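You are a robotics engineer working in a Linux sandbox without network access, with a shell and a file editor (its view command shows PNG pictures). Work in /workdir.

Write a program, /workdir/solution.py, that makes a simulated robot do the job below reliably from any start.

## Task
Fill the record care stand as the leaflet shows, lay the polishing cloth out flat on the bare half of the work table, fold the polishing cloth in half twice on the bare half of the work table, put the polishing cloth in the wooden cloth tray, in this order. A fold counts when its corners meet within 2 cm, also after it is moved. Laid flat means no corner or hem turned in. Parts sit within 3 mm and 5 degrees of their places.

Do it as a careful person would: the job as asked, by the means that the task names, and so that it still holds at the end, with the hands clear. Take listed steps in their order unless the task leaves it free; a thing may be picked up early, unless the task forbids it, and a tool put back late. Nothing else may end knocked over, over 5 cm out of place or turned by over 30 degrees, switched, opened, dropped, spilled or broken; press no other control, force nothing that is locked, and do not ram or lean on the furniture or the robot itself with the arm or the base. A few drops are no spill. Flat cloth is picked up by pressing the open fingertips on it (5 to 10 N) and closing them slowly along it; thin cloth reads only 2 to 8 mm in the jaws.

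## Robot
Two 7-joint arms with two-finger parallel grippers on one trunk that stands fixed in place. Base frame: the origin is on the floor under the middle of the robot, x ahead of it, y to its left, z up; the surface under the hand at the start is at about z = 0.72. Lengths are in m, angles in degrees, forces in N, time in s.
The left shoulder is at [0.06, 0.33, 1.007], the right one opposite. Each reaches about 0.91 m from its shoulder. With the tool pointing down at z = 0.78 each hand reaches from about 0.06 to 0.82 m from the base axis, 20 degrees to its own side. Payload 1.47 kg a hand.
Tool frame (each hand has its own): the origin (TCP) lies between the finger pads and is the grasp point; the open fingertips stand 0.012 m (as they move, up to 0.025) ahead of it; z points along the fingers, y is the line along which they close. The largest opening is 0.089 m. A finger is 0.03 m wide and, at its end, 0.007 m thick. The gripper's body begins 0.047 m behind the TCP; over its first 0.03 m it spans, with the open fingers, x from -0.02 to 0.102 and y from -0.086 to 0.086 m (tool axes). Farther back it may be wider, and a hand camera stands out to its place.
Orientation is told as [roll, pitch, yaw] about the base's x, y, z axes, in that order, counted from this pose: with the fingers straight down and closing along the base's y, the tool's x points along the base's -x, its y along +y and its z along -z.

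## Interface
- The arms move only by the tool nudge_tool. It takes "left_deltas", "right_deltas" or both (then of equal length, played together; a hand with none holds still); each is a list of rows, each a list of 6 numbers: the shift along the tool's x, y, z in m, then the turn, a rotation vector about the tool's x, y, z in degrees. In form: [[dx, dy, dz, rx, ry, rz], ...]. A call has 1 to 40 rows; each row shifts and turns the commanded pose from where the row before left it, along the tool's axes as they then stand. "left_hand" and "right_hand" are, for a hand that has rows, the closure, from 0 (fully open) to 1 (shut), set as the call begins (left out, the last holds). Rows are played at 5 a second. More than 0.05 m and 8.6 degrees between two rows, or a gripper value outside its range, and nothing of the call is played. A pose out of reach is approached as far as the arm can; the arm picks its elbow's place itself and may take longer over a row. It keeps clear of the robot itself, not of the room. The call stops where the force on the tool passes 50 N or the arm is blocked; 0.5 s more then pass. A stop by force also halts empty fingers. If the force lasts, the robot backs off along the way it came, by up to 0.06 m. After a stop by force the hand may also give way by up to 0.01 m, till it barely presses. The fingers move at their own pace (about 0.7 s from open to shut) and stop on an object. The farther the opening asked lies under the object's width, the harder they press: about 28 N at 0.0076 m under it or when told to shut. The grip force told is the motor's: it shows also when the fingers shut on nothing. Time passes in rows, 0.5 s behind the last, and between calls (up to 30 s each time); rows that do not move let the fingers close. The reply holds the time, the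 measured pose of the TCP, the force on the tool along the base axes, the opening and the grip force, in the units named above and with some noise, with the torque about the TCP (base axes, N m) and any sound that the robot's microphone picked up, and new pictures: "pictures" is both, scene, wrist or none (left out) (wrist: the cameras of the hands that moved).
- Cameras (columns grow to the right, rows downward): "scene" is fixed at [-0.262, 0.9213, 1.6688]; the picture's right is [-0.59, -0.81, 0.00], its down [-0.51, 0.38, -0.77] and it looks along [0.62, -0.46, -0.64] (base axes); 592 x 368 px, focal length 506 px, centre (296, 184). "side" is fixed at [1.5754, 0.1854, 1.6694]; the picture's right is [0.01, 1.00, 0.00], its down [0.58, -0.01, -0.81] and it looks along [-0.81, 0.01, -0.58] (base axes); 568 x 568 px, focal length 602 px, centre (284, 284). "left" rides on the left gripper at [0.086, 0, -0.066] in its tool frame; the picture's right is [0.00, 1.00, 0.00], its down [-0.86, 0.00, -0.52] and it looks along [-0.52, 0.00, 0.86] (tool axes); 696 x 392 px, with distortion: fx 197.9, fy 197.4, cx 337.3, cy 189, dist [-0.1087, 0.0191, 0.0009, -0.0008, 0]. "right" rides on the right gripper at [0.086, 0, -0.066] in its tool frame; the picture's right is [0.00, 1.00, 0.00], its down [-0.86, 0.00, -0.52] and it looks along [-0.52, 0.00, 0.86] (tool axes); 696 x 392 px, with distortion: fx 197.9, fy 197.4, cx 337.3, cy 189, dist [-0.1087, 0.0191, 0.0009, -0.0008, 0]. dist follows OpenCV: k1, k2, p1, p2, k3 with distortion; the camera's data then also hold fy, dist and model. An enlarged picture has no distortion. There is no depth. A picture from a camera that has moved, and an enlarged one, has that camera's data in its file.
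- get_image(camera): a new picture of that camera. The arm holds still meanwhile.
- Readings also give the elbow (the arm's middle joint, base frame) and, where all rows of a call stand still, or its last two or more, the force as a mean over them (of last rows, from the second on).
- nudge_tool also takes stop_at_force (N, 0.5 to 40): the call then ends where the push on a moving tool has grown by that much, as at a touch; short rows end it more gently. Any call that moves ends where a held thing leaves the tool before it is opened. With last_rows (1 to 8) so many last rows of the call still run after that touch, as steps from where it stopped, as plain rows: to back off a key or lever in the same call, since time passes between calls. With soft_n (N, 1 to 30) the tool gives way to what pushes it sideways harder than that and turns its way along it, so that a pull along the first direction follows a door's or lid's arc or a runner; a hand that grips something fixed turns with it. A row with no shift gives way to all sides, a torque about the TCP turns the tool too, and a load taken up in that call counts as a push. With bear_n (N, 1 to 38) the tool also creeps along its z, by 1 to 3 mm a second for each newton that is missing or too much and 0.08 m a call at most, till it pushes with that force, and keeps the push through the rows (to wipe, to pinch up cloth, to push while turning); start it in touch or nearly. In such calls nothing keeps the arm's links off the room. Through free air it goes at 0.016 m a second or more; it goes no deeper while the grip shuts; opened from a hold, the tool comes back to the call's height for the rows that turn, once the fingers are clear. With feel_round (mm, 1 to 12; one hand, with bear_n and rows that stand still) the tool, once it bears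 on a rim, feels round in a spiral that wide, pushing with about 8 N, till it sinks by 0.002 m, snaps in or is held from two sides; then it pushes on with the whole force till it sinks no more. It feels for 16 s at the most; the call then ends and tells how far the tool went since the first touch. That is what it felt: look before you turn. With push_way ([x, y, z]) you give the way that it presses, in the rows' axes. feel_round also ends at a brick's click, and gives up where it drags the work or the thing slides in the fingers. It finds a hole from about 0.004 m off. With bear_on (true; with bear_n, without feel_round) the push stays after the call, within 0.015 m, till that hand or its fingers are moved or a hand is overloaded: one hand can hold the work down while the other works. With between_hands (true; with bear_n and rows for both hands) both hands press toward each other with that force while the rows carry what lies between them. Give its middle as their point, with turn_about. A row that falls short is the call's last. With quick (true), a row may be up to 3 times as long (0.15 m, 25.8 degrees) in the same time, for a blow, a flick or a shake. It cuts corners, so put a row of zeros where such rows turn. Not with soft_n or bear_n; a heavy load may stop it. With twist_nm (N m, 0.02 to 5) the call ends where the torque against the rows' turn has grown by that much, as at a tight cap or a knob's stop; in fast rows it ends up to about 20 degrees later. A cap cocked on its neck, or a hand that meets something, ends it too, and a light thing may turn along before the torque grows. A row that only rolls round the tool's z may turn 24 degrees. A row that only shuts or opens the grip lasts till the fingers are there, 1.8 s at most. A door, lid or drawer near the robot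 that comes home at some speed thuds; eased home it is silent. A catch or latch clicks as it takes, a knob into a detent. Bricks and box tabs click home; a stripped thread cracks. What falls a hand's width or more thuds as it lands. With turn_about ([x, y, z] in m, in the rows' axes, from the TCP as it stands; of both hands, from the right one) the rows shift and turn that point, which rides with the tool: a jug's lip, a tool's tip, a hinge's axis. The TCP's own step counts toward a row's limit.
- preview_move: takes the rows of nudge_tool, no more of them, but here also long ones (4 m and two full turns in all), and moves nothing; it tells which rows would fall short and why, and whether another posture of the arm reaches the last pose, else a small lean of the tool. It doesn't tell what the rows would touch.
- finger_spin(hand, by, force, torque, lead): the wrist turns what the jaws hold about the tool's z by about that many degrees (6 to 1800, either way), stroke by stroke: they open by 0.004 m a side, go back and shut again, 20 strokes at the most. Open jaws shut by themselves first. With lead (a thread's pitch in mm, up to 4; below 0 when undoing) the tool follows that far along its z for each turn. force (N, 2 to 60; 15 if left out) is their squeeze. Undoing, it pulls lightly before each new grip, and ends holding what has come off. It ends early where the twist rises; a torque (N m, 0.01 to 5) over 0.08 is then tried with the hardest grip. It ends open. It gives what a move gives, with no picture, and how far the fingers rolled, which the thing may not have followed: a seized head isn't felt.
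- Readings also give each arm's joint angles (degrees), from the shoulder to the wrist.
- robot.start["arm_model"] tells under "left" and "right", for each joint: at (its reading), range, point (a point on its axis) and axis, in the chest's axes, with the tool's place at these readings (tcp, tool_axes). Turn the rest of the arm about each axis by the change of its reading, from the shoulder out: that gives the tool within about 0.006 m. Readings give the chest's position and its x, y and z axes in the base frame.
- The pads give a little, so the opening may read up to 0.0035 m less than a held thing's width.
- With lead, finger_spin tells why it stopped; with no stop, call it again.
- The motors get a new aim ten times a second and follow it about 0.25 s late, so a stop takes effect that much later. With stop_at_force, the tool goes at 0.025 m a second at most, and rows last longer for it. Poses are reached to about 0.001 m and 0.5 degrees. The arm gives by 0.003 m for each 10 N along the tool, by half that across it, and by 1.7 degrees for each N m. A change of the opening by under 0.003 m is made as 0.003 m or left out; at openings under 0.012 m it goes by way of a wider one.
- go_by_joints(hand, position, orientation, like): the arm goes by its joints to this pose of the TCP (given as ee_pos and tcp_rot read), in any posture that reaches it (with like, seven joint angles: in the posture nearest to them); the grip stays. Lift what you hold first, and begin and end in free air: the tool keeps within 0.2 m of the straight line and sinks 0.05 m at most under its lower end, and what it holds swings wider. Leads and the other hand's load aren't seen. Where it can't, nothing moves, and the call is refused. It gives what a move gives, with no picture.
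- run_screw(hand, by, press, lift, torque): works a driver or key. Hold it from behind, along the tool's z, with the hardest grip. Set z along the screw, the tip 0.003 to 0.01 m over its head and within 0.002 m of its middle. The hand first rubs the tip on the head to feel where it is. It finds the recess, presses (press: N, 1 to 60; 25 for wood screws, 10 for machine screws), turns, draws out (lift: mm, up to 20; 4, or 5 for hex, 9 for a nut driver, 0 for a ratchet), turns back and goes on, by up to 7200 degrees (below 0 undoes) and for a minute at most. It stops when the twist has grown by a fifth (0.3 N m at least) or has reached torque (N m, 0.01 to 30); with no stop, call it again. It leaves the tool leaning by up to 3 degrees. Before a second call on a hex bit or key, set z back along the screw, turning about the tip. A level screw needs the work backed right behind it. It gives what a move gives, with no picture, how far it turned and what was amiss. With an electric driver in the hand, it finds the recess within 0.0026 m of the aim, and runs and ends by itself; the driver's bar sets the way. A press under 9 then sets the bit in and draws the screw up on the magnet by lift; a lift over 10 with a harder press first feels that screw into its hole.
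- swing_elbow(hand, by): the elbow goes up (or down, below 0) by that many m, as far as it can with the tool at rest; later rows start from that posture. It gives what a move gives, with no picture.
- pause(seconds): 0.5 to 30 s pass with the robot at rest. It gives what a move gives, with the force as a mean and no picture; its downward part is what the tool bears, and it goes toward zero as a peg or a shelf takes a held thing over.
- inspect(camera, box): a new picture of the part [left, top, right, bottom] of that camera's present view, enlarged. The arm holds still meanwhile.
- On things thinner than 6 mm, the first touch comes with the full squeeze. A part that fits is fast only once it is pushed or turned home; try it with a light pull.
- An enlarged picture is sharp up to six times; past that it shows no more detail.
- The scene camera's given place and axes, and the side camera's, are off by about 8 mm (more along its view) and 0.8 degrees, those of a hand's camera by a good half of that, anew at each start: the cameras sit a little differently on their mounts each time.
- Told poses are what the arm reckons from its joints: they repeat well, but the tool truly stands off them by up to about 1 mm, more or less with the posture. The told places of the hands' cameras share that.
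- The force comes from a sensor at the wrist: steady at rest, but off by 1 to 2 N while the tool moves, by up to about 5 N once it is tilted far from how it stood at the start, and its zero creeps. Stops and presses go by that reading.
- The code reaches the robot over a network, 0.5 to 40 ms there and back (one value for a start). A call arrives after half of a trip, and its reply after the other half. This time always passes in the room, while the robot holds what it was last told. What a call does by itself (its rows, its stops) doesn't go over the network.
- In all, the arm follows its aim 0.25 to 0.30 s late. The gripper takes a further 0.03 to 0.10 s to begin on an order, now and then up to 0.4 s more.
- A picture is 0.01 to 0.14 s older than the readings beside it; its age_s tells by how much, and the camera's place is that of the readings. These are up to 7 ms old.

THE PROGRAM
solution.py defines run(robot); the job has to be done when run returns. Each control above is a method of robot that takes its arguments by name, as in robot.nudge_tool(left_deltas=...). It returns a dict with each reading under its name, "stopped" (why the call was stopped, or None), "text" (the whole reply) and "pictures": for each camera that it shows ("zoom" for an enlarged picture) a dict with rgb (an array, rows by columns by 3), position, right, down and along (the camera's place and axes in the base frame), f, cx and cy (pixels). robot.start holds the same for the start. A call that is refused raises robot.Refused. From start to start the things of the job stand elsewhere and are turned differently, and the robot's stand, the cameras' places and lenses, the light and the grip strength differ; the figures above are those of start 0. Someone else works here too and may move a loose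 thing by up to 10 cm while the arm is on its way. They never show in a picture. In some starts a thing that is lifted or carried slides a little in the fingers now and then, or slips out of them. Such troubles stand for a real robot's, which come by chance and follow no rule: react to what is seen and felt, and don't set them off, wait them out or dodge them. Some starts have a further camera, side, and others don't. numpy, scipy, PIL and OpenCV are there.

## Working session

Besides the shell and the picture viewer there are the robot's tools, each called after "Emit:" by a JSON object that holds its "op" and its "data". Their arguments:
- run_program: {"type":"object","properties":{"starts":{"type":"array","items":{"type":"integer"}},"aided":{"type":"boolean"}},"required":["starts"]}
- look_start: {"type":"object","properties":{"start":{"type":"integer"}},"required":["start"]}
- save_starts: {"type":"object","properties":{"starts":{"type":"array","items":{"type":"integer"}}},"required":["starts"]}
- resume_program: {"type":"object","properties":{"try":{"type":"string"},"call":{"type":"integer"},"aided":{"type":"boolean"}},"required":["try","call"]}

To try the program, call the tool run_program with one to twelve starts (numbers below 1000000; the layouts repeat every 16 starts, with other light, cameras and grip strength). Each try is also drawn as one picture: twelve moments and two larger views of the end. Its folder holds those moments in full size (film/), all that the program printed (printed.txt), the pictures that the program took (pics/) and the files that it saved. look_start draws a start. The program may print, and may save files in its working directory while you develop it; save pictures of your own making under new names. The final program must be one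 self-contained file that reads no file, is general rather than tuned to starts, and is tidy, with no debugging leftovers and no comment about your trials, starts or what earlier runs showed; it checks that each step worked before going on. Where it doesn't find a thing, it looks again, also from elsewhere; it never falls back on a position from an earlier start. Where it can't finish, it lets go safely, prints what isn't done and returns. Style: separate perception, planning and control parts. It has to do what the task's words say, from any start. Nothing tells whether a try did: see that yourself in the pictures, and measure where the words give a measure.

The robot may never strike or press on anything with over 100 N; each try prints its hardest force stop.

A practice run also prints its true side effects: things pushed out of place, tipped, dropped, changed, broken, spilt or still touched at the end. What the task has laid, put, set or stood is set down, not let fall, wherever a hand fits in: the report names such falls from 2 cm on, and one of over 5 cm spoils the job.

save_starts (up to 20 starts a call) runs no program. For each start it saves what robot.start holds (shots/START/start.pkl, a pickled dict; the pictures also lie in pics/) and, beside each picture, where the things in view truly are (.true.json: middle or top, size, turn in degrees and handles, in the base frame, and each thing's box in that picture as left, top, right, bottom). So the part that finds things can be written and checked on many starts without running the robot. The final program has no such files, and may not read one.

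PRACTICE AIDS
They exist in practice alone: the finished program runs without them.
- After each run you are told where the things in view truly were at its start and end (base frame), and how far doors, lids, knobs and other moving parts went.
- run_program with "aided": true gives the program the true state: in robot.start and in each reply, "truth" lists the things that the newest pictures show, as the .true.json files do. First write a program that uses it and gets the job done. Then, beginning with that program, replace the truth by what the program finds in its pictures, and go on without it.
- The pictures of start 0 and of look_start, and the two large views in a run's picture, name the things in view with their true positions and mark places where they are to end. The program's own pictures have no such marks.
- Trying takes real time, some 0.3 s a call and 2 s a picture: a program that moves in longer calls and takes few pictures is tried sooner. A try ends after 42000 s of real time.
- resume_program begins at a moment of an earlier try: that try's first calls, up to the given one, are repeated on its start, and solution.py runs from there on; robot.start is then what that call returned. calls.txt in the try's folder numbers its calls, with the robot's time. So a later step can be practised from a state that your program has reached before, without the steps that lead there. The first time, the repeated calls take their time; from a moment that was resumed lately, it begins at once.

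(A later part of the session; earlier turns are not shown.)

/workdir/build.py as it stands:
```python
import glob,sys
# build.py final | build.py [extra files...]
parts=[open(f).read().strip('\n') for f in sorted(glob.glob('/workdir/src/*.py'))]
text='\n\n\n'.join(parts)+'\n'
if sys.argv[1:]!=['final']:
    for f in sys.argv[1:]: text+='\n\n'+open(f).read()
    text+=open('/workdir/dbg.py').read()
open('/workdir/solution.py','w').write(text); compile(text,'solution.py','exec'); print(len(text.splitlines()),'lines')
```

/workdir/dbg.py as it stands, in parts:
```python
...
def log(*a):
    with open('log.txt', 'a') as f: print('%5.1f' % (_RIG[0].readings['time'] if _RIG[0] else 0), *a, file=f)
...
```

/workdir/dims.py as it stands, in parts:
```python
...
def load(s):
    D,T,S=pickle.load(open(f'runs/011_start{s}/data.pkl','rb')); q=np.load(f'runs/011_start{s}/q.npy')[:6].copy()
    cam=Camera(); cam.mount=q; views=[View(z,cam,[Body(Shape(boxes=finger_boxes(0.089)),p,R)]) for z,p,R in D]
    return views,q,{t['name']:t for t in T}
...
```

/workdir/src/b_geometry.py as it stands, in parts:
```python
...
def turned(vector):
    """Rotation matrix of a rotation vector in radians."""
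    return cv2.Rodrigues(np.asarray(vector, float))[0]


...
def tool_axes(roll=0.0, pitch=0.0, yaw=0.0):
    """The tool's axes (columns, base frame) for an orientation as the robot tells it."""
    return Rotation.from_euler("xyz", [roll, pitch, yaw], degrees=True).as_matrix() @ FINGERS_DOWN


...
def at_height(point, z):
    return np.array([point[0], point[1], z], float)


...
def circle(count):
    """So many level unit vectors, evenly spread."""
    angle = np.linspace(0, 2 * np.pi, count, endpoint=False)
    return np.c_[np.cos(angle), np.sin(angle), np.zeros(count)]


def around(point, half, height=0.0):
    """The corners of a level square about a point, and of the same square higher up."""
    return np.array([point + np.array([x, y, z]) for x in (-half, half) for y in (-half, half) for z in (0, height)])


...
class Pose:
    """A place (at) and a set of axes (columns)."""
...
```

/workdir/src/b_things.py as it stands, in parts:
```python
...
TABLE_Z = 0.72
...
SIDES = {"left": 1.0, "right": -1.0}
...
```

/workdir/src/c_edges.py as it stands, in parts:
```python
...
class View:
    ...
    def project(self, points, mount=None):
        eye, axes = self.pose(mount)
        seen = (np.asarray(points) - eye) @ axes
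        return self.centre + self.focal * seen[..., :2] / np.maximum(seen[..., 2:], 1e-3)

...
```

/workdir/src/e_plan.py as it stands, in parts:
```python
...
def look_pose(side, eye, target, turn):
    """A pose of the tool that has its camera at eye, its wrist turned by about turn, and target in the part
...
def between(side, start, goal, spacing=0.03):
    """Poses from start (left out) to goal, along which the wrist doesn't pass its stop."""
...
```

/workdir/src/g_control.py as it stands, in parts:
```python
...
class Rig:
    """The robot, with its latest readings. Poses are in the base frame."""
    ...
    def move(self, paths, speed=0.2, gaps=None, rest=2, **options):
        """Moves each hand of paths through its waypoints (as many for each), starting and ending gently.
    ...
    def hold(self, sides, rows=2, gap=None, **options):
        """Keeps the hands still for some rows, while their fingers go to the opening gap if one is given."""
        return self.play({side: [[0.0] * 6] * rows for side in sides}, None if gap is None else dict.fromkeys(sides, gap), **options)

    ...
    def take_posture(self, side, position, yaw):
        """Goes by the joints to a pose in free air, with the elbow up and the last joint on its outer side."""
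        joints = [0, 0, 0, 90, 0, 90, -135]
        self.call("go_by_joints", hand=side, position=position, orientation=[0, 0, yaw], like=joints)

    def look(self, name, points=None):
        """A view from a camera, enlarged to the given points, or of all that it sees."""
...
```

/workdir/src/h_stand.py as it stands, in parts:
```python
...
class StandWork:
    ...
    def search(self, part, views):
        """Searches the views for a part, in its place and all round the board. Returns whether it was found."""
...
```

```bash
cd /workdir && cat src/h_stand.py src/z_run.py dbg.py lib.py
```

```text
# ======================================================================================
# The job, step 1: filling the stand
# ======================================================================================

PARKED = {"left": ([0.40, 0.33, 1.05], 45), "right": ([0.40, -0.25, 1.05], -30)}
FIRST_LOOKS = (([0.34, 0.36, 1.13], 30), ([0.36, 0.55, 1.13], 15), ([0.36, 0.15, 1.13], 60), ([0.48, 0.40, 1.16], 90))
BOARD_LOOKS = (([-0.17, -0.13, 0.35], 30), ([-0.19, 0.14, 0.35], 20), ([0.0, 0.08, 0.34], 150), ([-0.03, -0.16, 0.33], 95))
IN_HAND_SPREAD = np.array([0.003, 0.003, 0.003, 0.05, 0.05, 0.02])


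@dataclass
class Load:
    """A part in the hand: its grasp, where it came from, its pose in the tool's frame, and that pose
    as a picture alone told it when it was taken."""
    part: Part
    grasp: Grasp
    origin: Pose
    in_hand: Pose
    as_seen: Pose

    def tool_for(self, place):
        """The pose of the tool that has the part at a place."""
        return place.carrying(self.in_hand.inverse())


class StandWork:
    """Finds the board, the stand and the parts, and puts the parts in their places with the left hand."""

    side = "left"

    def __init__(self, rig):
        self.rig = rig
        self.board = self.stand = self.load = None
        self.parts = {}

    # ---- what is where ----

    def other_parts(self, but=None):
        return [body for part, body in self.parts.items() if part is not but]

    def things(self, but=None):
        return [self.stand, *self.other_parts(but)]

    def obstacles(self, but=None):
        return [Body(LEAFLET, self.stand.at, self.stand.axes), *self.things(but)]

    def seat(self, part, stand=None):
        stand = stand or self.stand
        return Body(part.shape, stand.world([*part.seat, STAND_FLOOR]), stand.axes)

    def is_seated(self, part):
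        body, seat = self.parts.get(part), self.seat(part)
        return (body is not None and np.linalg.norm(body.at - seat.at) < 0.003 and body.tilt < 4
                and (part.is_round or abs(wrapped(body.yaw - seat.yaw, 180)) < 4))

    def floor_under(self, point):
        """The height of what is under a point: the stand's plate, the board or the table."""
        for body, level in ((self.stand, BOARD_Z + STAND_FLOOR), (self.board, BOARD_Z)):
            if body.distance(at_height(point, body.at[2] + 0.003)[None])[0] < 0:
                return level
        return TABLE_Z

    # ---- looking ----

    def look_at_board(self, offset, turn, half=0.16):
        """A view of the board from a camera place given in the board's frame."""
        middle = at_height(self.board.at, BOARD_Z)
        self.travel(look_pose(self.side, self.board.world(offset), middle, turn), WIDEST_GAP)
        return self.rig.look(self.side, around(middle, half))

    def find_stand(self):
        """Finds the board, the stand and the parts, and with them how the hand's camera sits."""
        self.stand, self.parts = None, {}
        for eye, turn in FIRST_LOOKS:
            self.travel(look_pose(self.side, np.array(eye), np.array([0.6, eye[1], BOARD_Z]), turn), WIDEST_GAP)
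            self.board = find_board(self.rig.look(self.side))
            if self.board is None:
                continue
            view = self.rig.look(self.side, around(at_height(self.board.at, BOARD_Z), 0.16))
            balance_colours(view, self.board)
            if sight_stand(view, self.board) is None:
                continue
            views = [self.look_at_board(*look) for look in BOARD_LOOKS]
            sightings = [(view, seen) for view in views for seen in [sight_stand(view, self.board)] if seen]
            if len(sightings) < 3:
                continue
            first = sightings[0][1][1]
            board, stand = calibrate(sightings, [self.board, Body(STAND, at_height(first.at, BOARD_Z), about_up(first.yaw))])
            if joint_evidence(views, stand) > 0.4:
                self.board, self.stand = board, stand
                for part in PARTS:
                    self.search(part, views)
                return
            self.rig.cameras[self.side].mount = np.zeros(6)
        raise Unfinished("the record care stand wasn't found")

    def search(self, part, views):
        """Searches the views for a part, in its place and all round the board. Returns whether it was found."""
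        self.parts.pop(part, None)
        others = self.things()
        body = locate(views, [self.seat(part)], 0.002, others, 0.5)
        turns = [0] if part.is_round else range(-90, 90, 6)
        for level in (BOARD_Z, BOARD_Z + STAND_FLOOR, TABLE_Z):
            guesses = [Body(part.shape, at_height(self.board.at, level), about_up(self.stand.yaw + turn)) for turn in turns]
            body = body or locate(views, guesses, 0.26, others, 0.5, possible=lambda found: self.floor_under(found.at) == level)
        if body is not None:
            self.parts[part] = body
        return body is not None

    def find_part(self, part):
        """Looks for a part from one side after another."""
        views = []
        for look in (*BOARD_LOOKS[::-1], ([-0.22, 0.0, 0.42], 25)):
            views.append(self.look_at_board(*look, half=0.22))
            if len(views) >= 2 and self.search(part, views[-2:]):
                if joint_evidence(views, self.stand, self.other_parts()) < 0.3:
                    self.find_stand()
                return
        raise Setback(f"the {part.name} isn't to be seen")

    def close_view(self, body):
        return self.rig.look(self.side, np.vstack([body.skin(0.02), body.skin(0.02) * 1.25 - body.middle * 0.25, around(body.at, 0.04)]))

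    def recheck(self, part, body, reach):
        """Notes the part where a close look shows it near body, or else forgets it. Returns what was seen."""
        seen = locate([self.close_view(body)], [body], reach, self.things(part), 0.38)
        self.parts.pop(part, None)
        if seen is not None:
            self.parts[part] = seen
        return seen

    def seen_in_hand(self, view, body, others):
        """The held body's pose in the tool's frame as the view alone tells it, and the evidence for that."""
        body = fit(body, view, others, IN_HAND_SPREAD, (0.005, 0.004, 0.003, 0.002, 0.0015, 0.001, 0.001))
        return self.rig.pose(self.side).relative(body), evidence(view, body, others)

    # ---- moving ----

    def travel(self, goal, gap=None):
        """Goes to goal over all that stands about; a load is carried low and slowly."""
        skin = hand_shape(max(self.rig.gap(self.side), gap or 0)).skin(0.015)
        obstacles = [TABLE]
        if self.stand is not None:
            obstacles += [self.board, *self.things(self.load and self.load.part)]
        if self.load:
            skin = np.vstack([skin, self.load.in_hand.world(self.load.part.shape.skin(0.008))])
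        path = route(self.side, self.rig.pose(self.side), goal, skin, obstacles, 0.010 if self.load else 0.025)
        stopped = self.rig.move({self.side: path}, 0.12 if self.load else 0.2, None if gap is None else {self.side: gap})
        if stopped:
            raise Setback(stopped)

    def rise(self, height):
        self.rig.move({self.side: [self.rig.pose(self.side).shifted(UP * height)]}, 0.08)

    def is_holding(self):
        return self.load is not None and self.rig.gap(self.side) > 0.006 + max(self.load.grasp.width - 0.012, 0)

    # ---- handling a part ----

    def pick(self, part):
        """Takes a part, having made sure from close by that it is still there."""
        for _ in range(3):
            body = self.parts[part]
            grasp = plan_grasp(self.side, part, body, self.seat(part), self.obstacles(part))
            if grasp is None:
                raise Setback(f"there is no room to take the {part.name}")
            rise = part.shape.height - grasp.pose.at[2] + 0.045
            self.travel(body.carrying(grasp.pose).shifted(UP * rise), grasp.opening)
            seen = self.recheck(part, body, 0.016)
            if seen is None:
                raise Setback(f"the {part.name} isn't where it was")
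            if apart(seen.at, body.at) < 0.005:
                break
        else:
            raise Setback(f"the {part.name} doesn't stay where it is seen")
        origin = Pose(seen.at, body.axes if part.is_round else seen.axes)
        goal = origin.carrying(grasp.pose)
        if self.rig.move({self.side: [goal.shifted(UP * (rise - 0.012)), goal]}, 0.05, stop_at_force=4):
            raise Setback(f"the fingers met something on the way to the {part.name}")
        self.rig.hold([self.side], 4, grasp.width - 0.012)
        if not -0.005 < self.rig.gap(self.side) - grasp.width < 0.003:
            raise Setback(f"the {part.name} isn't between the fingers")
        view, others = self.close_view(seen), self.things(part)
        held = seen.put(origin)
        held = fit(held, view, others, LEVEL_SPREAD * [1, 1, 1, 1, 1, not part.is_round])
        in_hand = self.rig.pose(self.side).relative(held)
        self.load = Load(part, grasp, origin, in_hand, self.seen_in_hand(view, held, others)[0])
        del self.parts[part]

    def note_slide(self, view):
        """Brings the load's pose in the hand up to date if the view shows that it has slid."""
        load, tool = self.load, self.rig.pose(self.side)
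        expected = tool.carrying(load.as_seen)
        guesses = [Body(load.part.shape, expected.at, expected.axes)]
        seen, merit = self.seen_in_hand(view, guesses[0], self.things())
        self.log_slide(view, seen, merit)
        if merit < 0.35:
            raise Setback(f"the {load.part.name} doesn't sit in the fingers as it did")
        if np.linalg.norm(seen.at - load.as_seen.at) > 0.002 or np.linalg.norm(load.as_seen.turn_to(seen)[:2]) > 2.5:
            load.in_hand = seen.carrying(load.as_seen.relative(load.in_hand))
            load.as_seen = seen

    def aim(self):
        """Looks at the held part and at its place. Returns the tool's pose that has the part seated."""
        part = self.load.part
        held = self.seat(part).put(self.rig.pose(self.side).carrying(self.load.in_hand))
        view = self.rig.look(self.side, np.vstack([held.skin(0.02), around(self.seat(part).at, 0.06)]))
        if not self.is_holding():
            raise Setback(f"the {part.name} has slipped out")
        self.note_slide(view)
        others = [held, *self.other_parts()]
        stand = fit(self.stand, view, others, searches=(0.002, 0.0015, 0.001))
        self.log_aim(part, view, stand, others)
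        if evidence(view, stand, others) < 0.22:
            raise Setback("the stand isn't where it was")
        return self.load.tool_for(self.seat(part, stand))

    def insert(self, goal):
        """Lowers the load into its place, feeling for it if it lands on the rim. Returns whether it is home."""
        def is_home():
            return self.rig.pose(self.side).at[2] < goal.at[2] + 0.0025

        above = goal.shifted(UP * (self.load.part.depth + 0.004))
        self.rig.move({self.side: [above]}, 0.04, rest=1)
        self.rig.settle(self.side, above)
        self.rig.move({self.side: [goal.shifted(UP * -0.003)]}, 0.012, rest=0, stop_at_force=3)
        if not is_home() and self.is_holding():
            down = [float(way) for way in -UP @ self.rig.pose(self.side).axes]
            self.rig.hold([self.side], 4, bear_n=6, feel_round=3, push_way=down)
        return is_home()

    def let_go(self):
        load, self.load = self.load, None
        self.rig.hold([self.side], 3, max(load.grasp.release, self.rig.gap(self.side) + 0.006))
        self.rise(load.part.shape.height - load.grasp.pose.at[2] + 0.045)

    def put_in(self, part):
        self.pick(part)
        for _ in range(3):
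            self.travel(self.load.tool_for(self.seat(part)).shifted(UP * (part.depth + 0.014)))
            if self.insert(self.aim()):
                self.let_go()
                self.recheck(part, self.seat(part), 0.002)
                return
        raise Setback(f"the {part.name} doesn't go into its place")

    def back_off(self):
        """After a setback: sets down what is held where it came from, and lifts the hand clear."""
        if self.is_holding():
            goal = self.load.tool_for(self.load.origin)
            try:
                self.travel(goal.shifted(UP * 0.02))
            except Setback:
                pass
        if self.is_holding():
            self.rig.move({self.side: [self.rig.pose(self.side).shifted(UP * -0.06)]}, 0.025, rest=0, stop_at_force=3)
            self.let_go()
        elif self.rig.pose(self.side).at[2] < 0.9:
            self.rig.hold([self.side], 2, min(self.rig.gap(self.side) + 0.006, WIDEST_GAP))
            self.rise(0.06)
        self.load = None

    def fill(self):
        """Puts the parts in, in the leaflet's order, and checks at the end that they all sit."""
        self.find_stand()
        for _ in range(3):
            for part in PARTS:
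                self.see_to(part)
            views = [self.look_at_board(*look) for look in BOARD_LOOKS[::3]]
            for part in PARTS:
                self.search(part, views)
            if all(self.is_seated(part) for part in PARTS):
                return
        raise Unfinished("not all parts stay in their places in the stand")

    def see_to(self, part):
        trouble = f"the {part.name} doesn't sit in its place"
        for _ in range(7):
            try:
                if part not in self.parts:
                    self.find_part(part)
                if self.is_seated(part):
                    return
                self.put_in(part)
            except Setback as setback:
                trouble = str(setback)
                self.back_off()
                self.parts.pop(part, None)
        raise Unfinished(trouble)
def run(robot):
    rig = Rig(robot)
    rig.move({"right": [Pose(PARKED["right"][0], tool_axes(0, 0, PARKED["right"][1]))]})
    rig.take_posture("left", *PARKED["left"])
    StandWork(rig).fill()


# ---- development logging (not part of the final file) ----
import time as _time, pickle as _pickle, traceback as _tb
np.set_printoptions(precision=1, suppress=True, linewidth=200)
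_T0 = _time.time(); _LOG = []; _N = [0]; _RIG = [None]; _TRUTH = {}
def log(*a):
    with open('log.txt', 'a') as f: print('%5.1f' % (_RIG[0].readings['time'] if _RIG[0] else 0), *a, file=f)
def _draw(view, bs, name):
    im = view.rgb[..., ::-1].astype(np.uint8).copy()
    for b in bs:
        m = EdgeMatches(view, b, [o for o in bs if o is not b], 0.001)
        for u, w in zip(view.project(b.world(m.points)), m.weights): cv2.circle(im, tuple(int(x) for x in np.round(u)), 1, (0, 255, 0) if w > .3 else (255, 0, 255), -1)
    cv2.imwrite('d%03d_%s.png' % (_N[0], name), im)
_call = Rig.call
def _logged(self, control, **a):
    _RIG[0] = self; r = _call(self, control, **a); _N[0] += 1
    t = r.get('truth')
    if t: _TRUTH.update({x['name']: x for x in (t['things'] if isinstance(t, dict) else t)})
    if control == 'inspect':
        _pickle.dump((r['pictures']['zoom'], a['camera'], self.cameras[a['camera']].mount, self.cameras[a['camera']].gains, {s: (self.pose(s).at, self.pose(s).axes, self.gap(s)) for s in SIDES}, dict(_TRUTH)), open('v%03d.pkl' % _N[0], 'wb'))
        log('#%d look' % _N[0], a['camera'])
    else:
        sides = [s for s in SIDES if s + '_deltas' in a or a.get('hand') == s]
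        log('#%d' % _N[0], control[:5], len(a.get('left_deltas') or a.get('right_deltas') or []), {k: (round(v, 2) if isinstance(v, float) else v) for k, v in a.items() if 'deltas' not in k and k != 'push_way'} or '',
            *['%s %s %s gap %.1f g%.0f F%s' % (s[0], self.pose(s).at * 1000, np.array(self.readings[s + '_tcp_rot']), self.gap(s) * 1000, self.readings[s + '_grip_force'], self.force(s)) for s in sides], ('STOP ' + r['stopped'][:60]) if r.get('stopped') else '')
        if 'feel_round' in a or 'sound' in r and r['sound']: log('   ', r['text'][:300].replace('\n', ' '), r.get('sound'))
    return r
Rig.call = _logged
def _wrap(cls, name, after=None):
    f = getattr(cls, name)
    def g(self, *a, **k):
        name in ('recheck', 'search') or log('>', name, *[x.name for x in a if isinstance(x, Part)])
        try: r = f(self, *a, **k)
        except Setback as e: log('< SETBACK', name, e); raise
        if after: after(self, r, *a)
        return r
    setattr(cls, name, g)
def _err(name, body):
    t = _TRUTH.get(name)
    return (body.middle - t['centre']) * 1000 if t else None
def _after_stand(self, r):
    log('mount', self.rig.cameras['left'].mount * 1000, 'stand', _err('record care stand', self.stand), round(self.stand.yaw, 2), [(_err(p.name, b)) for p, b in self.parts.items()])
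_wrap(StandWork, 'find_stand', _after_stand)
for _n in ('find_part', 'pick', 'insert', 'put_in', 'back_off'): _wrap(StandWork, _n)
_wrap(StandWork, 'recheck', lambda self, r, part, body, *a: log('  recheck', None if r is None else ((r.at - body.at) * 1000, _err(part.name, r))))
_wrap(StandWork, 'search', lambda self, r, part, views: log('  search', r and (_err(part.name, self.parts[part]), round(joint_evidence(views, self.parts[part], self.things(part)), 2))))
def _log_slide(self, view, seen, merit):
    log('  slide', (seen.at - self.load.as_seen.at) * 1000, self.load.as_seen.turn_to(seen), 'ev %.2f' % merit)
def _log_aim(self, part, view, stand, others):
    _draw(view, [Body(part.shape, others[0].at, others[0].axes), stand], 'aim')
    log('  aim: seat shift', (self.seat(part, stand).at - self.seat(part).at) * 1000, 'ev %.2f' % evidence(view, stand, others))
StandWork.log_aim = _log_aim; StandWork.log_slide = _log_slide
_run = run
def run(robot):
    try: _run(robot)
    except Exception: log(_tb.format_exc()); print(_tb.format_exc()[-200:])
    log('done real %.0f' % (_time.time() - _T0))
import glob,pickle,json,time,sys,os
for _f in sorted(glob.glob('/workdir/src/*.py')): exec(compile(open(_f).read(),_f,'exec'))
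np.set_printoptions(precision=2,suppress=True,linewidth=170)
def draw(view,bs,k=1.0):
    im=cv2.resize(view.rgb[...,::-1].astype(np.uint8),None,fx=k,fy=k,interpolation=cv2.INTER_CUBIC)
    for b in bs:
        m=EdgeMatches(view,b,[o for o in bs if o is not b],0.001)
        for u,w in zip(view.project(b.world(m.points)),m.weights): cv2.circle(im,tuple(int(x) for x in np.round((u+.5)*k-.5)),1 if k>1 else 0,(0,255,0) if w>.3 else (255,0,255),-1)
    return im
def undist(p):
    if 'dist' not in p: return p
    K=np.array([[p['f'],0,p['cx']-.5],[0,p['fy'],p['cy']-.5],[0,0,1]]); K2=K.copy(); K2[0,0]=K2[1,1]=p['f']*.88
    q=dict(p); q['rgb']=cv2.undistort(p['rgb'],K,np.array(p['dist']),None,K2); q['f']=K2[0,0]; return q
def loadview(f):
    z,name,mount,gains,hands,T=pickle.load(open(f,'rb')); c=Camera(); c.mount=mount; c.gains=gains
    scr=[Body(hand_shape(g,s!=name),a,R) for s,(a,R,g) in hands.items()]
    v=View(z,c,scr); v.hands=hands; return v,T
def truebody(shape,t): return Body(shape,[*t['centre'][:2],t['foot_top_z'][0]],about_up(t['yaw']+90))
def sheet(ims,cols,out='v/a.png'):
    h=max(i.shape[0] for i in ims);w=max(i.shape[1] for i in ims); M=np.zeros((h*((len(ims)+cols-1)//cols),w*cols,3),np.uint8)
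    for k,i in enumerate(ims): M[k//cols*h:k//cols*h+i.shape[0],k%cols*w:k%cols*w+i.shape[1]]=i
    cv2.imwrite(out,M)
```

```bash
cd /workdir; ls runs; cat last.py mont.py
```

```text
002_start12
003_start9
004_start9
005_start9
006_start9
007_start9
008_start9
009_start9
010_start9
011_start0
011_start10
011_start3
011_start5
012_start0
012_start10
012_start3
012_start5
013_start1
013_start11
013_start13
013_start2
013_start4
013_start6
013_start7
013_start8
import sys,glob,cv2,numpy as np,os
# usage: last.py [run] [height] [filter...]  -> v/a.png, packed rows of the run's own pictures
a=sys.argv[1:]
run=sorted(glob.glob('runs/*'))[-1] if not a or a[0]=='-' else glob.glob('runs/'+a[0]+'*')[0]
H=int(a[1]) if len(a)>1 else 330
fs=sorted(glob.glob(run+'/pics/*.png'))
first=os.path.basename(fs[0])[:3]
fs=[f for f in fs if os.path.basename(f)[:3]!=first]+sorted(f for f in glob.glob(run+'/*.png') if 'film' not in f)
if len(a)>2: fs=[f for f in fs if any(k in os.path.basename(f) for k in a[2:])]
rows=[[]];w=0;W=1800
for f in fs:
    i=cv2.imread(f); i=cv2.resize(i,(int(i.shape[1]*H/i.shape[0]),H),interpolation=cv2.INTER_AREA)
    cv2.putText(i,os.path.basename(f)[:-4],(3,14),0,0.5,(255,255,255),1)
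    if w+i.shape[1]>W: rows.append([]);w=0
    rows[-1].append(i);w+=i.shape[1]
rows=[np.hstack(r) for r in rows];W=max(r.shape[1] for r in rows)
cv2.imwrite('v/a.png',np.vstack([np.pad(r,((0,0),(0,W-r.shape[1]),(0,0))) for r in rows]));print(run,len(fs))
import sys,cv2,numpy as np
def mont(files,out,cols,scale=1.0):
    ims=[cv2.imread(f) if isinstance(f,str) else f for f in files]
    ims=[cv2.resize(i,None,fx=scale,fy=scale,interpolation=cv2.INTER_AREA if scale<1 else cv2.INTER_CUBIC) for i in ims]
    h=max(i.shape[0] for i in ims);w=max(i.shape[1] for i in ims)
    rows=(len(ims)+cols-1)//cols
    M=np.zeros((rows*h,cols*w,3),np.uint8)
    for k,i in enumerate(ims):
        M[k//cols*h:k//cols*h+i.shape[0],k%cols*w:k%cols*w+i.shape[1]]=i
    cv2.imwrite(out,M)
if __name__=='__main__':
    mont(sys.argv[4:],sys.argv[1],int(sys.argv[2]),float(sys.argv[3]))
```

View /workdir/start0/pics/000_scene.png

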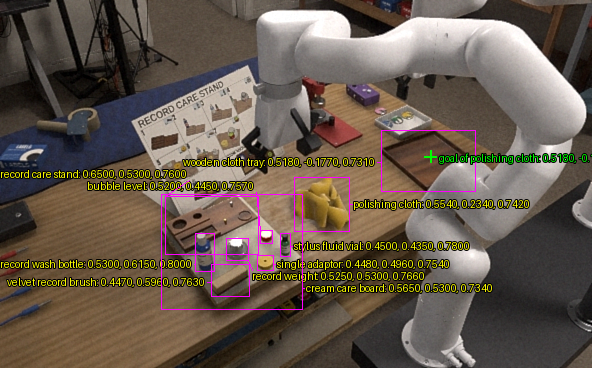

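View /workdir/start0/pics/000_side.png

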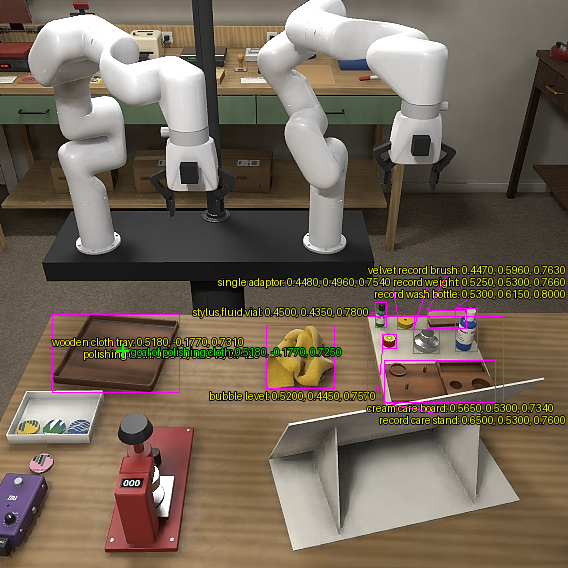

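```bash
cd /workdir && cat dev.py; for r in 005 006 007 008 009 010; do echo == $r; ls runs/${r}_start9 runs/${r}_start9/pics | tr '\n' ' '; echo; done; cat runs/010_start9/calls.txt | cut -c1-150 | head -70
```

```text
import numpy as np, cv2, time, pickle
from scipy.spatial.transform import Rotation as Rot
R0=np.diag([-1.,1,-1])
def rot(rpy): return Rot.from_euler('xyz',rpy,degrees=True).as_matrix()@R0
def rpy(R): return Rot.from_matrix(R@R0).as_euler('xyz',degrees=True)
np.set_printoptions(precision=4,suppress=True,linewidth=160)
class Rig:
    def __init__(s,robot):
        s.robot=robot; s.st=dict(robot.start); s.t0=time.time()
    def upd(s,r):
        s.st.update({k:v for k,v in r.items() if k!='pictures'}); s.last=r
        if r.get('stopped'): print('  STOP',r['stopped'])
        return r
    def pos(s,h): return np.array(s.st[h+'_ee_pos'])
    def R(s,h): return rot(s.st[h+'_tcp_rot'])
    def gap(s,h): return s.st[h+'_finger_gap']
    def F(s,h): return np.array(s.st[h+'_wrist_force'])
    def show(s,tag=''):
        print(tag,'t=%.1f real=%.0f'%(s.st['time'],time.time()-s.t0),*[f"{h[0]}:{s.pos(h)} {s.st[h+'_tcp_rot']} gap {s.gap(h)} g {s.st[h+'_grip_force']} F{s.F(h)}" for h in('left','right')])
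    def rows(s,paths,step=0.04,turn=8):
        # paths: {hand:[(p,R),...]} same number of waypoints
        cur={h:(s.pos(h),s.R(h)) for h in paths}; out={h:[] for h in paths}
        n=len(next(iter(paths.values())))
        for k in range(n):
            m=1; tg={}
            for h in paths:
                p,R=paths[h][k][:2]; p=np.array(p,float); R=cur[h][1] if R is None else R
                rv=Rot.from_matrix(cur[h][1].T@R).as_rotvec(degrees=True); tg[h]=(p,R,rv)
                m=max(m,int(np.ceil(np.linalg.norm(p-cur[h][0])/step)),int(np.ceil(np.linalg.norm(rv)/turn)))
            for h in paths:
                p,R,rv=tg[h]; Rc=cur[h][1]; d=(p-cur[h][0])/m
                for i in range(m):
                    out[h].append([*(Rc.T@d),*(rv/m)]); Rc=Rc@Rot.from_rotvec(rv/m,degrees=True).as_matrix()
                cur[h]=(p,R)
        return {h:[[float(x) for x in r] for r in v] for h,v in out.items()}
    def move(s,paths,step=0.04,turn=8,grip=None,**kw):
        rows=s.rows(paths,step,turn); n=len(next(iter(rows.values())))
        for i in range(0,n,40):
            a={h+'_deltas':v[i:i+40] for h,v in rows.items()}
            if grip and i==0: a.update({h+'_hand':g for h,g in grip.items()})
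            r=s.upd(s.robot.nudge_tool(**a,**kw))
            if r['stopped']: break
        return r
    def go(s,h,p,R=None,grip=None,**kw):
        return s.move({h:[(p,R)]},grip=None if grip is None else {h:grip},**kw)
    def grip(s,h,c,n=1,**kw):
        hs=[h] if isinstance(h,str) else h
        a={}
        for h in hs: a[h+'_deltas']=[[0]*6]*n; a[h+'_hand']=c
        return s.upd(s.robot.nudge_tool(**a,**kw))
    def pic(s,c):
        r=s.upd(s.robot.get_image(camera=c)); return r['pictures'][c]
    def zoom(s,c,box):
        r=s.upd(s.robot.inspect(camera=c,box=[int(b) for b in box])); return r['pictures']['zoom']
    def truth(s,name):
        t=s.st['truth']; t=t['things'] if isinstance(t,dict) else t
        for x in t:
            if x['name']==name: return x
def clos(gap): return float(np.clip(1-gap/0.089,0,1))
SH={'left':np.array([0.06,0.33,1.007]),'right':np.array([0.06,-0.33,1.007])}
def reach(h,p,R):
    z=R[:,2]; v=np.array(p)-0.247*z-SH[h]; a=v@z; r=np.linalg.norm(v-a*z)
    return np.hypot(a,r-0.076)
def leaned(h,p,R,lim=0.635):
    d=np.array(p)-SH[h]; d[2]=0; d/=np.linalg.norm(d); ax=np.cross([0,0,-1.],d)
    for a in range(0,75):
        Q=Rot.from_rotvec(ax*a,degrees=True).as_matrix()@R
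        if reach(h,p,Q)<lim: break
    return Q
def overhead(g,h,c,height=0.30,yaw=0):
    R=rot([0,15,yaw]); cam=np.array([c[0],c[1],0.72+height])
    for back in np.arange(0,0.3,0.01):
        pitch=31-np.degrees(np.arctan2(back+0.04,height)); R=rot([0,min(pitch,15),yaw])
        p=cam-Rot.from_euler('z',yaw,degrees=True).apply([back,0,0])-R@np.array([0.086,0,-0.066])
        if reach(h,p,R)<0.635: break
    g.go(h,p,R)
def corners(g):
    c=g.truth('polishing cloth'); k=np.array(c['own_corners'])
    print('  corners',k.tolist(),'open',c['lies_open'],'top',c['top_z'],'edges',np.linalg.norm(k-np.roll(k,1,0),axis=1)); return k
def pinch(g,tg,gap=0.035,bear=7,z0=0.775):
    hs=list(tg)
    g.move({h:[([*tg[h][0][:2],max(z0,0.82)],tg[h][1]),([*tg[h][0][:2],z0],tg[h][1])] for h in hs},grip={h:clos(gap) for h in hs})
    g.move({h:[([*tg[h][0][:2],0.748],tg[h][1])] for h in hs},step=0.015)
    g.grip(hs,clos(gap),n=2,bear_n=bear); g.show('bear')
    g.grip(hs,1.0,n=2,bear_n=bear); g.show('shut')
def proj(pic,P):
    P=np.atleast_2d(P)-np.array(pic['position']); x=P@np.array(pic['right']);y=P@np.array(pic['down']);z=P@np.array(pic['along'])
    x=x/z;y=y/z
    if 'dist' in pic:
        k1,k2,p1,p2,k3=pic['dist']; r=x*x+y*y; s=1+k1*r+k2*r*r+k3*r**3
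        x,y=x*s+2*p1*x*y+p2*(r+2*x*x),y*s+p1*(r+2*y*y)+2*p2*x*y
    return np.c_[pic['f']*x+pic['cx'],pic.get('fy',pic['f'])*y+pic['cy']]
def load(f):
    import json
    p=json.load(open(f[:-4]+'.json')); p['rgb']=cv2.imread(f)[...,::-1].copy(); return p
def mark(pic,P,name):
    im=pic['rgb'][...,::-1].copy()
    for i,u in enumerate(proj(pic,P)):
        u=tuple(int(round(float(np.clip(a,-9999,9999)))) for a in u); cv2.circle(im,u,4,(0,0,255),1); cv2.putText(im,str(i),(u[0]+4,u[1]-4),0,0.5,(255,0,0),1)
    cv2.imwrite(name,im); return im
def unproj(pic,uv,z):
    uv=np.atleast_2d(np.array(uv,float)); x=np.c_[(uv[:,0]-pic['cx'])/pic['f'],(uv[:,1]-pic['cy'])/pic.get('fy',pic['f'])]
    if 'dist' in pic: x=cv2.undistortPoints(x[:,None],np.eye(3),np.array(pic['dist']))[:,0]
    d=x[:,:1]*np.array(pic['right'])+x[:,1:]*np.array(pic['down'])+np.array(pic['along']); c=np.array(pic['position'])
    return c+d*((z-c[2])/d[:,2])[:,None]
def both(g,pts,half,Rl=None,Rr=None,**kw):
    Rl=rot([0,0,0]) if Rl is None else Rl; Rr=rot([0,0,0]) if Rr is None else Rr
    o=np.array([0,half,0])
    return g.move({'left':[(np.array(p)+o,leaned('left',np.array(p)+o,Rl)) for p in pts],'right':[(np.array(p)-o,leaned('right',np.array(p)-o,Rr)) for p in pts]},**kw)
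== 005
runs/005_start9: calls.txt film film.png pics printed.txt solution.py  runs/005_start9/pics: 000_left.json 000_left.png 000_right.json 000_right.png 000_scene.json 000_scene.png 000_side.json 000_side.png 003_zoom.json 003_zoom.png 009_right.json 009_right.png 012_side.json 012_side.png 014_left.json 014_left.png 
== 006
runs/006_start9: calls.txt film film.png pics printed.txt solution.py  runs/006_start9/pics: 015_left.json 015_left.png 019_side.json 019_side.png 022_side.json 022_side.png 024_zoom.json 024_zoom.png 
== 007
runs/007_start9: calls.txt film film.png pics printed.txt solution.py  runs/007_start9/pics: 026_zoom.json 026_zoom.png 033_side.json 033_side.png 036_side.json 036_side.png 038_side.json 038_side.png 045_zoom.json 045_zoom.png 
== 008
runs/008_start9: calls.txt film film.png pics printed.txt solution.py  runs/008_start9/pics: 047_zoom.json 047_zoom.png 053_zoom.json 053_zoom.png 054_zoom.json 054_zoom.png 056_side.json 056_side.png 059_side.json 059_side.png 061_side.json 061_side.png 068_zoom.json 068_zoom.png 
== 009
runs/009_start9: calls.txt film film.png pics printed.txt solution.py  runs/009_start9/pics: 048_zoom.json 048_zoom.png 054_zoom.json 054_zoom.png 057_zoom.json 057_zoom.png 058_zoom.json 058_zoom.png 063_zoom.json 063_zoom.png 069_zoom.json 069_zoom.png 071_zoom.json 071_zoom.png 075_zoom.json 075_zoom.png 081_zoom.json 081_zoom.png 084_zoom.json 084_zoom.png 088_zoom.json 088_zoom.png 
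== 010
runs/010_start9: calls.txt film film.png pics printed.txt solution.py  runs/010_start9/pics: 048_zoom.json 048_zoom.png 056_left.json 056_left.png 063_zoom.json 063_zoom.png 066_side.json 066_side.png 069_side.json 069_side.png 071_side.json 071_side.png 077_zoom.json 077_zoom.png 
1 1.4 s nudge_tool
2 4.4 s nudge_tool
3 4.4 s inspect
4 7.2 s nudge_tool
5 8.4 s nudge_tool
6 9.4 s nudge_tool
7 10.6 s nudge_tool
8 10.6 s get_image
9 14.4 s nudge_tool
10 14.4 s get_image
11 17.8 s nudge_tool
12 17.8 s get_image
13 21.2 s nudge_tool
14 23.0 s nudge_tool
15 23.0 s get_image
16 26.8 s nudge_tool
17 26.9 s get_image
18 30.9 s nudge_tool
19 31.0 s inspect
20 34.0 s nudge_tool
21 35.0 s nudge_tool
22 35.9 s nudge_tool
23 38.1 s nudge_tool
24 40.7 s nudge_tool
25 40.7 s get_image
26 43.2 s nudge_tool
27 43.2 s get_image
28 47.0 s nudge_tool
29 47.1 s get_image
30 48.5 s nudge_tool
31 49.5 s nudge_tool
32 52.3 s nudge_tool
33 54.2 s nudge_tool
34 54.3 s inspect
35 56.4 s nudge_tool
36 59.2 s nudge_tool
37 60.1 s nudge_tool
38 61.1 s nudge_tool
39 63.1 s nudge_tool
40 64.9 s nudge_tool
41 64.9 s get_image
42 66.9 s nudge_tool
43 67.9 s nudge_tool
44 68.9 s nudge_tool
45 74.7 s nudge_tool
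46 74.7 s inspect
47 77.5 s nudge_tool
48 78.5 s nudge_tool
49 78.6 s get_image
50 81.1 s nudge_tool
51 81.1 s get_image
52 84.7 s nudge_tool
53 84.7 s get_image
54 86.1 s nudge_tool
55 87.5 s nudge_tool
56 89.7 s nudge_tool
57 91.9 s nudge_tool
58 91.9 s inspect
```

```bash
cd /workdir && python mont.py v/a.png 4 0.62 runs/005_start9/pics/003_zoom.png runs/005_start9/pics/012_side.png runs/006_start9/pics/019_side.png runs/006_start9/pics/024_zoom.png runs/007_start9/pics/033_side.png runs/007_start9/pics/036_side.png runs/007_start9/pics/045_zoom.png runs/010_start9/pics/066_side.png runs/010_start9/pics/069_side.png runs/010_start9/pics/071_side.png runs/010_start9/pics/077_zoom.png; python - <<'E'
import json
t=json.load(open('/workdir/shots/9/pics/000_side.true.json')) if False else None
import glob
f=glob.glob('/workdir/shots/9/**/*side*.true.json',recursive=True); print(f)
t=json.load(open(f[0])); t=t['things'] if isinstance(t,dict) else t
for x in t:
    if 'cloth' in x['name']: print(x)
E
```

```text
['/workdir/shots/9/pics/000_side.true.json']
{'name': 'polishing cloth', 'centre': [0.554, 0.084, 0.742], 'corners': [[0.636, 0.018, 0.725], [0.634, 0.126, 0.728], [0.478, 0.145, 0.735], [0.455, 0.067, 0.732]], 'top_z': 0.793, 'own_corners': [[0.574, 0.063, 0.721], [0.636, 0.018, 0.725], [0.55, 0.124, 0.721], [0.448, 0.106, 0.721]], 'lies_open': 0.21, 'box': [164, 292, 270, 357]}
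```

View /workdir/v/a.png

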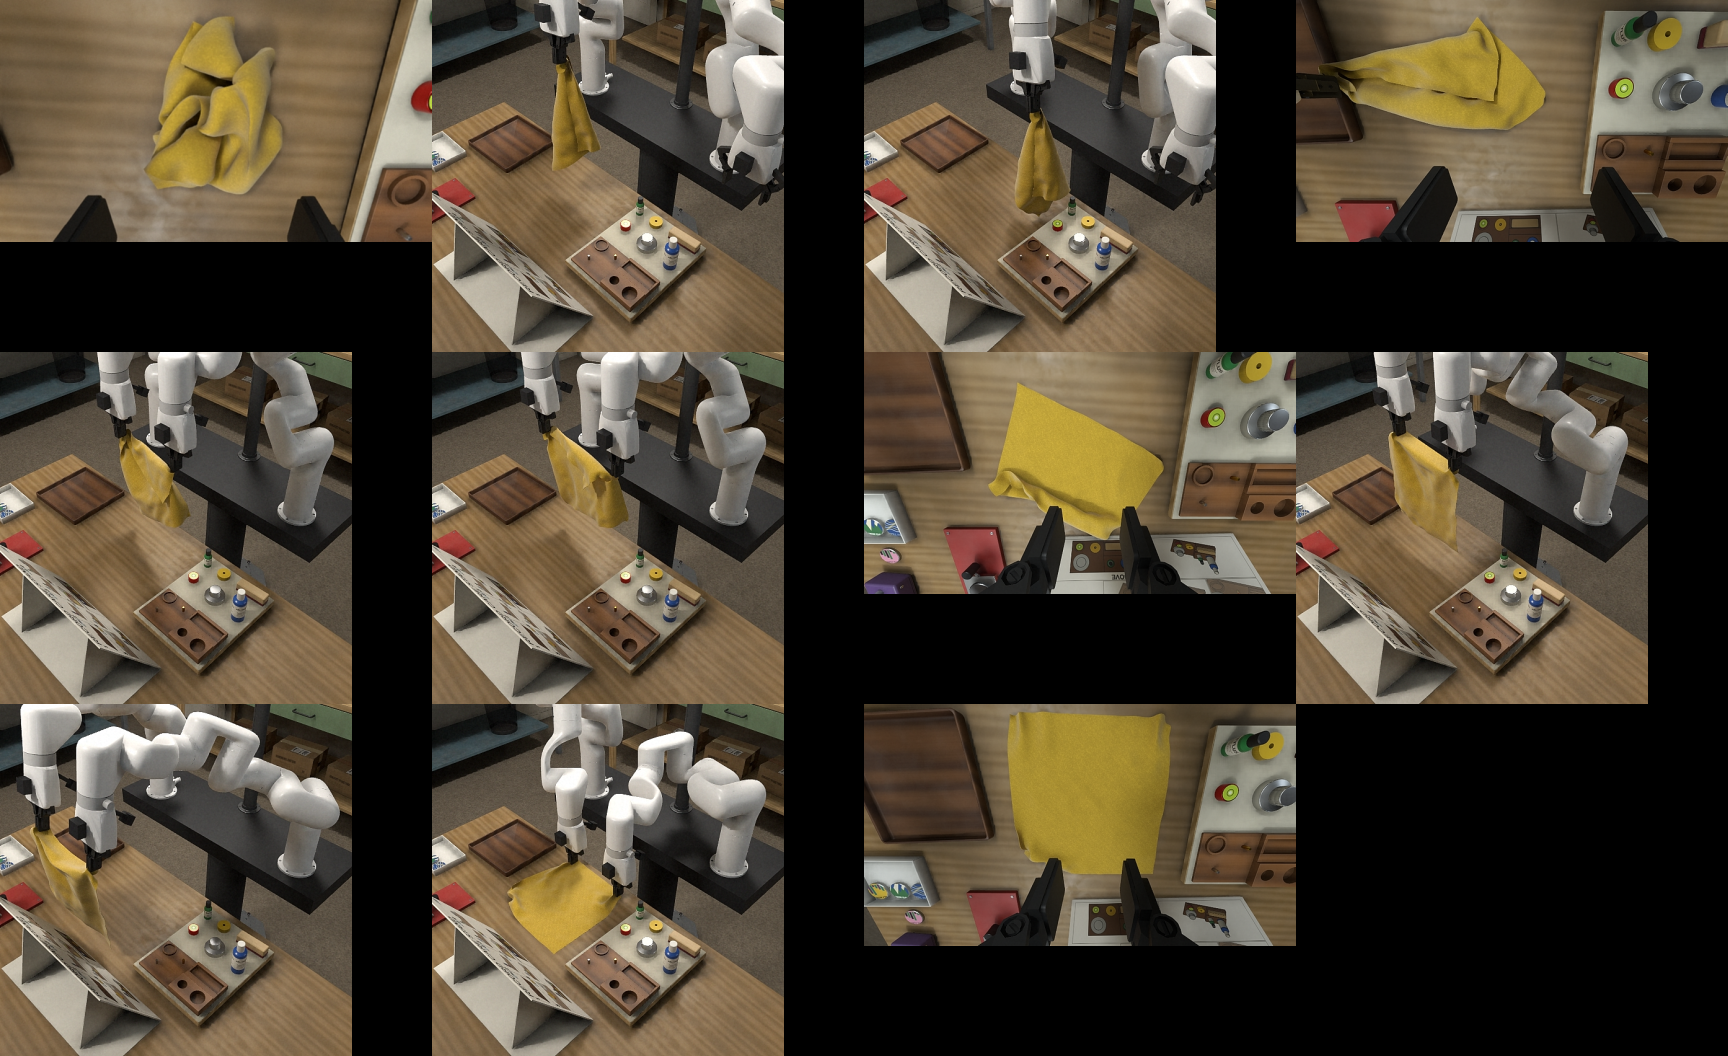

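```bash
cd /workdir && mkdir -p cache && cat > xp.py <<'E'
# ---- experiment helpers (dev only) ----
import os as _os, pickle as _pk, re as _re
START = int(_re.search(r'start(\d+)', _os.getcwd()).group(1))
_init = Rig.__init__
def _init2(self, robot):
    f = '/workdir/cache/lens%d.pkl' % START
    if 'scene' in robot.start.get('pictures', {}) and 'left' in robot.start['pictures']:
        _pk.dump(robot.start['pictures'], open(f, 'wb'))
    else:
        robot.start['pictures'] = _pk.load(open(f, 'rb')) if _os.path.exists(f) else _pk.load(open('/workdir/shots/%d/start.pkl' % START, 'rb'))['pictures']
    _init(self, robot)
    _RIG[0] = self
    t = robot.start.get('truth')
    if t: _TRUTH.update({x['name']: x for x in (t['things'] if isinstance(t, dict) else t)})
Rig.__init__ = _init2
def true_corners():
    c = _TRUTH['polishing cloth']; k = np.array(c['own_corners'])
    log('  TRUE corners', (k * 1000).round().astype(int).tolist(), 'open', c['lies_open'], 'top', c['top_z'], 'sides', np.linalg.norm(k - np.roll(k, 1, 0), axis=1) * 1000)
    return k
def snap(rig, cam, pts, name):
    v = rig.look(cam, pts); im = v.rgb[..., ::-1].astype(np.uint8).copy()
    if 'polishing cloth' in _TRUTH:
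        for i, u in enumerate(v.project(true_corners())):
            u = tuple(int(x) for x in np.clip(u, -999, 9999)); cv2.circle(im, u, 3, (0, 0, 255), 1); cv2.putText(im, str(i), (u[0] + 4, u[1] - 4), 0, .4, (255, 0, 0), 1)
    cv2.imwrite('s%03d_%s.png' % (_N[0], name), im); return v
def P(x, y, z, roll=0, pitch=0, yaw=0): return Pose([x, y, z], tool_axes(roll, pitch, yaw))
def overhead(rig, c, name, side='left', h=0.36, half=0.19):
    c = at_height(c, TABLE_Z); goal = look_pose(side, c + [-0.12, 0, h], c, 40); now = rig.pose(side)
    up = Pose(at_height(now.at, max(now.at[2], 0.9)), now.axes)
    rig.move({side: [up, *between(side, up, goal)]}); return snap(rig, side, around(c, half), name)
E
cat > e1.py <<'E'
def run(robot):
    rig = Rig(robot); k = true_corners()
    log(rig.readings['left_joint angles'], rig.readings['right_joint angles'])
    edge = 0.38
    near = sorted(sorted(k, key=lambda p: p[0])[:2], key=lambda p: -p[1])
    rig.take_posture('right', [0.42, -0.2, 1.0], -90); rig.take_posture('left', [0.42, 0.33, 1.0], 90)
    at = {s: np.array([p[0] + 0.02, p[1] - SIDES[s] * 0.018, 0]) for s, p in zip(SIDES, near)}
    def pose(s, x, y, z, pitch=0):
        return Pose([x, y, z], turned([0, np.radians(pitch), 0]) @ turned([np.radians(-8 * SIDES[s]), 0, 0]) @ tool_axes(0, 0, 90 * SIDES[s]))
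    rig.move({s: [pose(s, *at[s][:2], 0.85), pose(s, *at[s][:2], 0.765)] for s in SIDES}, gaps=dict.fromkeys(SIDES, 0.055))
    rig.move({s: [pose(s, *at[s][:2], 0.748)] for s in SIDES}, 0.05, rest=0)
    rig.hold(SIDES, 2, bear_n=7); rig.hold(SIDES, 2, 0.0, bear_n=7)
    rig.move({s: [pose(s, *at[s][:2], 0.80)] for s in SIDES}, 0.08)
    snap(rig, 'left', None, 'held')
    mid = (at['left'][1] + at['right'][1]) / 2; half = 0.128
    def both(*pts): return {s: [pose(s, x, mid + SIDES[s] * half, z, p) for x, z, p in pts] for s in SIDES}
    rig.move(both((edge + 0.10, 0.95, 0), (edge + 0.05, 1.05, 0), (edge - 0.05, 1.05, 0), (edge - 0.05, 0.93, 0)), 0.15)
    snap(rig, 'side', around(np.array([edge, mid, 0.65]), 0.2, 0.35), 'hang')
    rig.move(both((edge + 0.05, 0.86, -5), (edge + 0.17, 0.78, -15), (edge + 0.27, 0.752, -20)), 0.12)
    snap(rig, 'side', around(np.array([edge + 0.15, mid, 0.72]), 0.19, 0.05), 'laid')
    snap(rig, 'left', None, 'laid')
    rig.hold(SIDES, 3, 0.025)
    snap(rig, 'left', None, 'open')
    rig.move(both((edge + 0.32, 0.754, -20), (edge + 0.32, 0.85, -20)), 0.06)
    rig.move({'right': [P(0.42, -0.25, 1.0, yaw=-60)]})
    overhead(rig, [edge + 0.16, mid], 'top')
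E
python build.py xp.py e1.py; python - <<'E'
import pickle
s=pickle.load(open('/workdir/shots/9/start.pkl','rb')); print(s['arm_model']['left'].keys() if isinstance(s['arm_model']['left'],dict) else type(s['arm_model']['left']))
print(s['arm_model']['left'])
E
grep -h "cream care board" -A0 /workdir/shots/9/pics/000_side.true.json | head -0; python -c "
import json
t=json.load(open('/workdir/shots/9/pics/000_side.true.json')); t=t['things'] if isinstance(t,dict) else t
for x in t:
    if 'board' in x['name'] or 'tray' in x['name']: print(x)"
```

```text
1267 lines
dict_keys(['at', 'range', 'point', 'axis', 'slides', 'tcp', 'tool_axes'])
{'at': [-77.28, -24.39, 48.11, 110.27, 17.92, 86.72, 147.09], 'range': [[-175.0, 175.0], [-116.0, 118.0], [-175.0, 175.0], [-3.0, 181.0], [-175.0, 175.0], [-95.0, 178.0], [-175.0, 175.0]], 'point': [[0.06, 0.33, 0.0], [0.06, 0.33, 0.0], [0.0333, 0.212, 0.2668], [0.0785, 0.2345, 0.2813], [0.3821, 0.4025, 0.3355], [0.3821, 0.4025, 0.3355], [0.4459, 0.4438, 0.2385]], 'axis': [[0.0, 0.0, -1.0], [-0.9754, 0.2203, 0.0], [0.091, 0.4028, -0.9107], [-0.502, 0.8084, 0.3074], [-0.8383, -0.5422, 0.0568], [-0.5431, 0.8397, 0.0002], [-0.0002, -0.0004, 1.0]], 'slides': [False, False, False, False, False, False, False], 'tcp': [0.446, 0.4438, 0.0887], 'tool_axes': [[-1.0, 0.0003, -0.0002], [0.0003, 1.0, 0.0004], [0.0002, 0.0004, -1.0]]}
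{'name': 'tray', 'top': [0.507, -0.275, 0.725], 'size': [0.215, 0.215], 'yaw': -88.0}
{'name': 'cream care board', 'centre': [0.565, 0.38, 0.734], 'size': [0.24, 0.3, 0.028], 'yaw': -90.0, 'tilt': 0, 'foot_top_z': [0.72, 0.748], 'box': [215, 331, 443, 521]}
```

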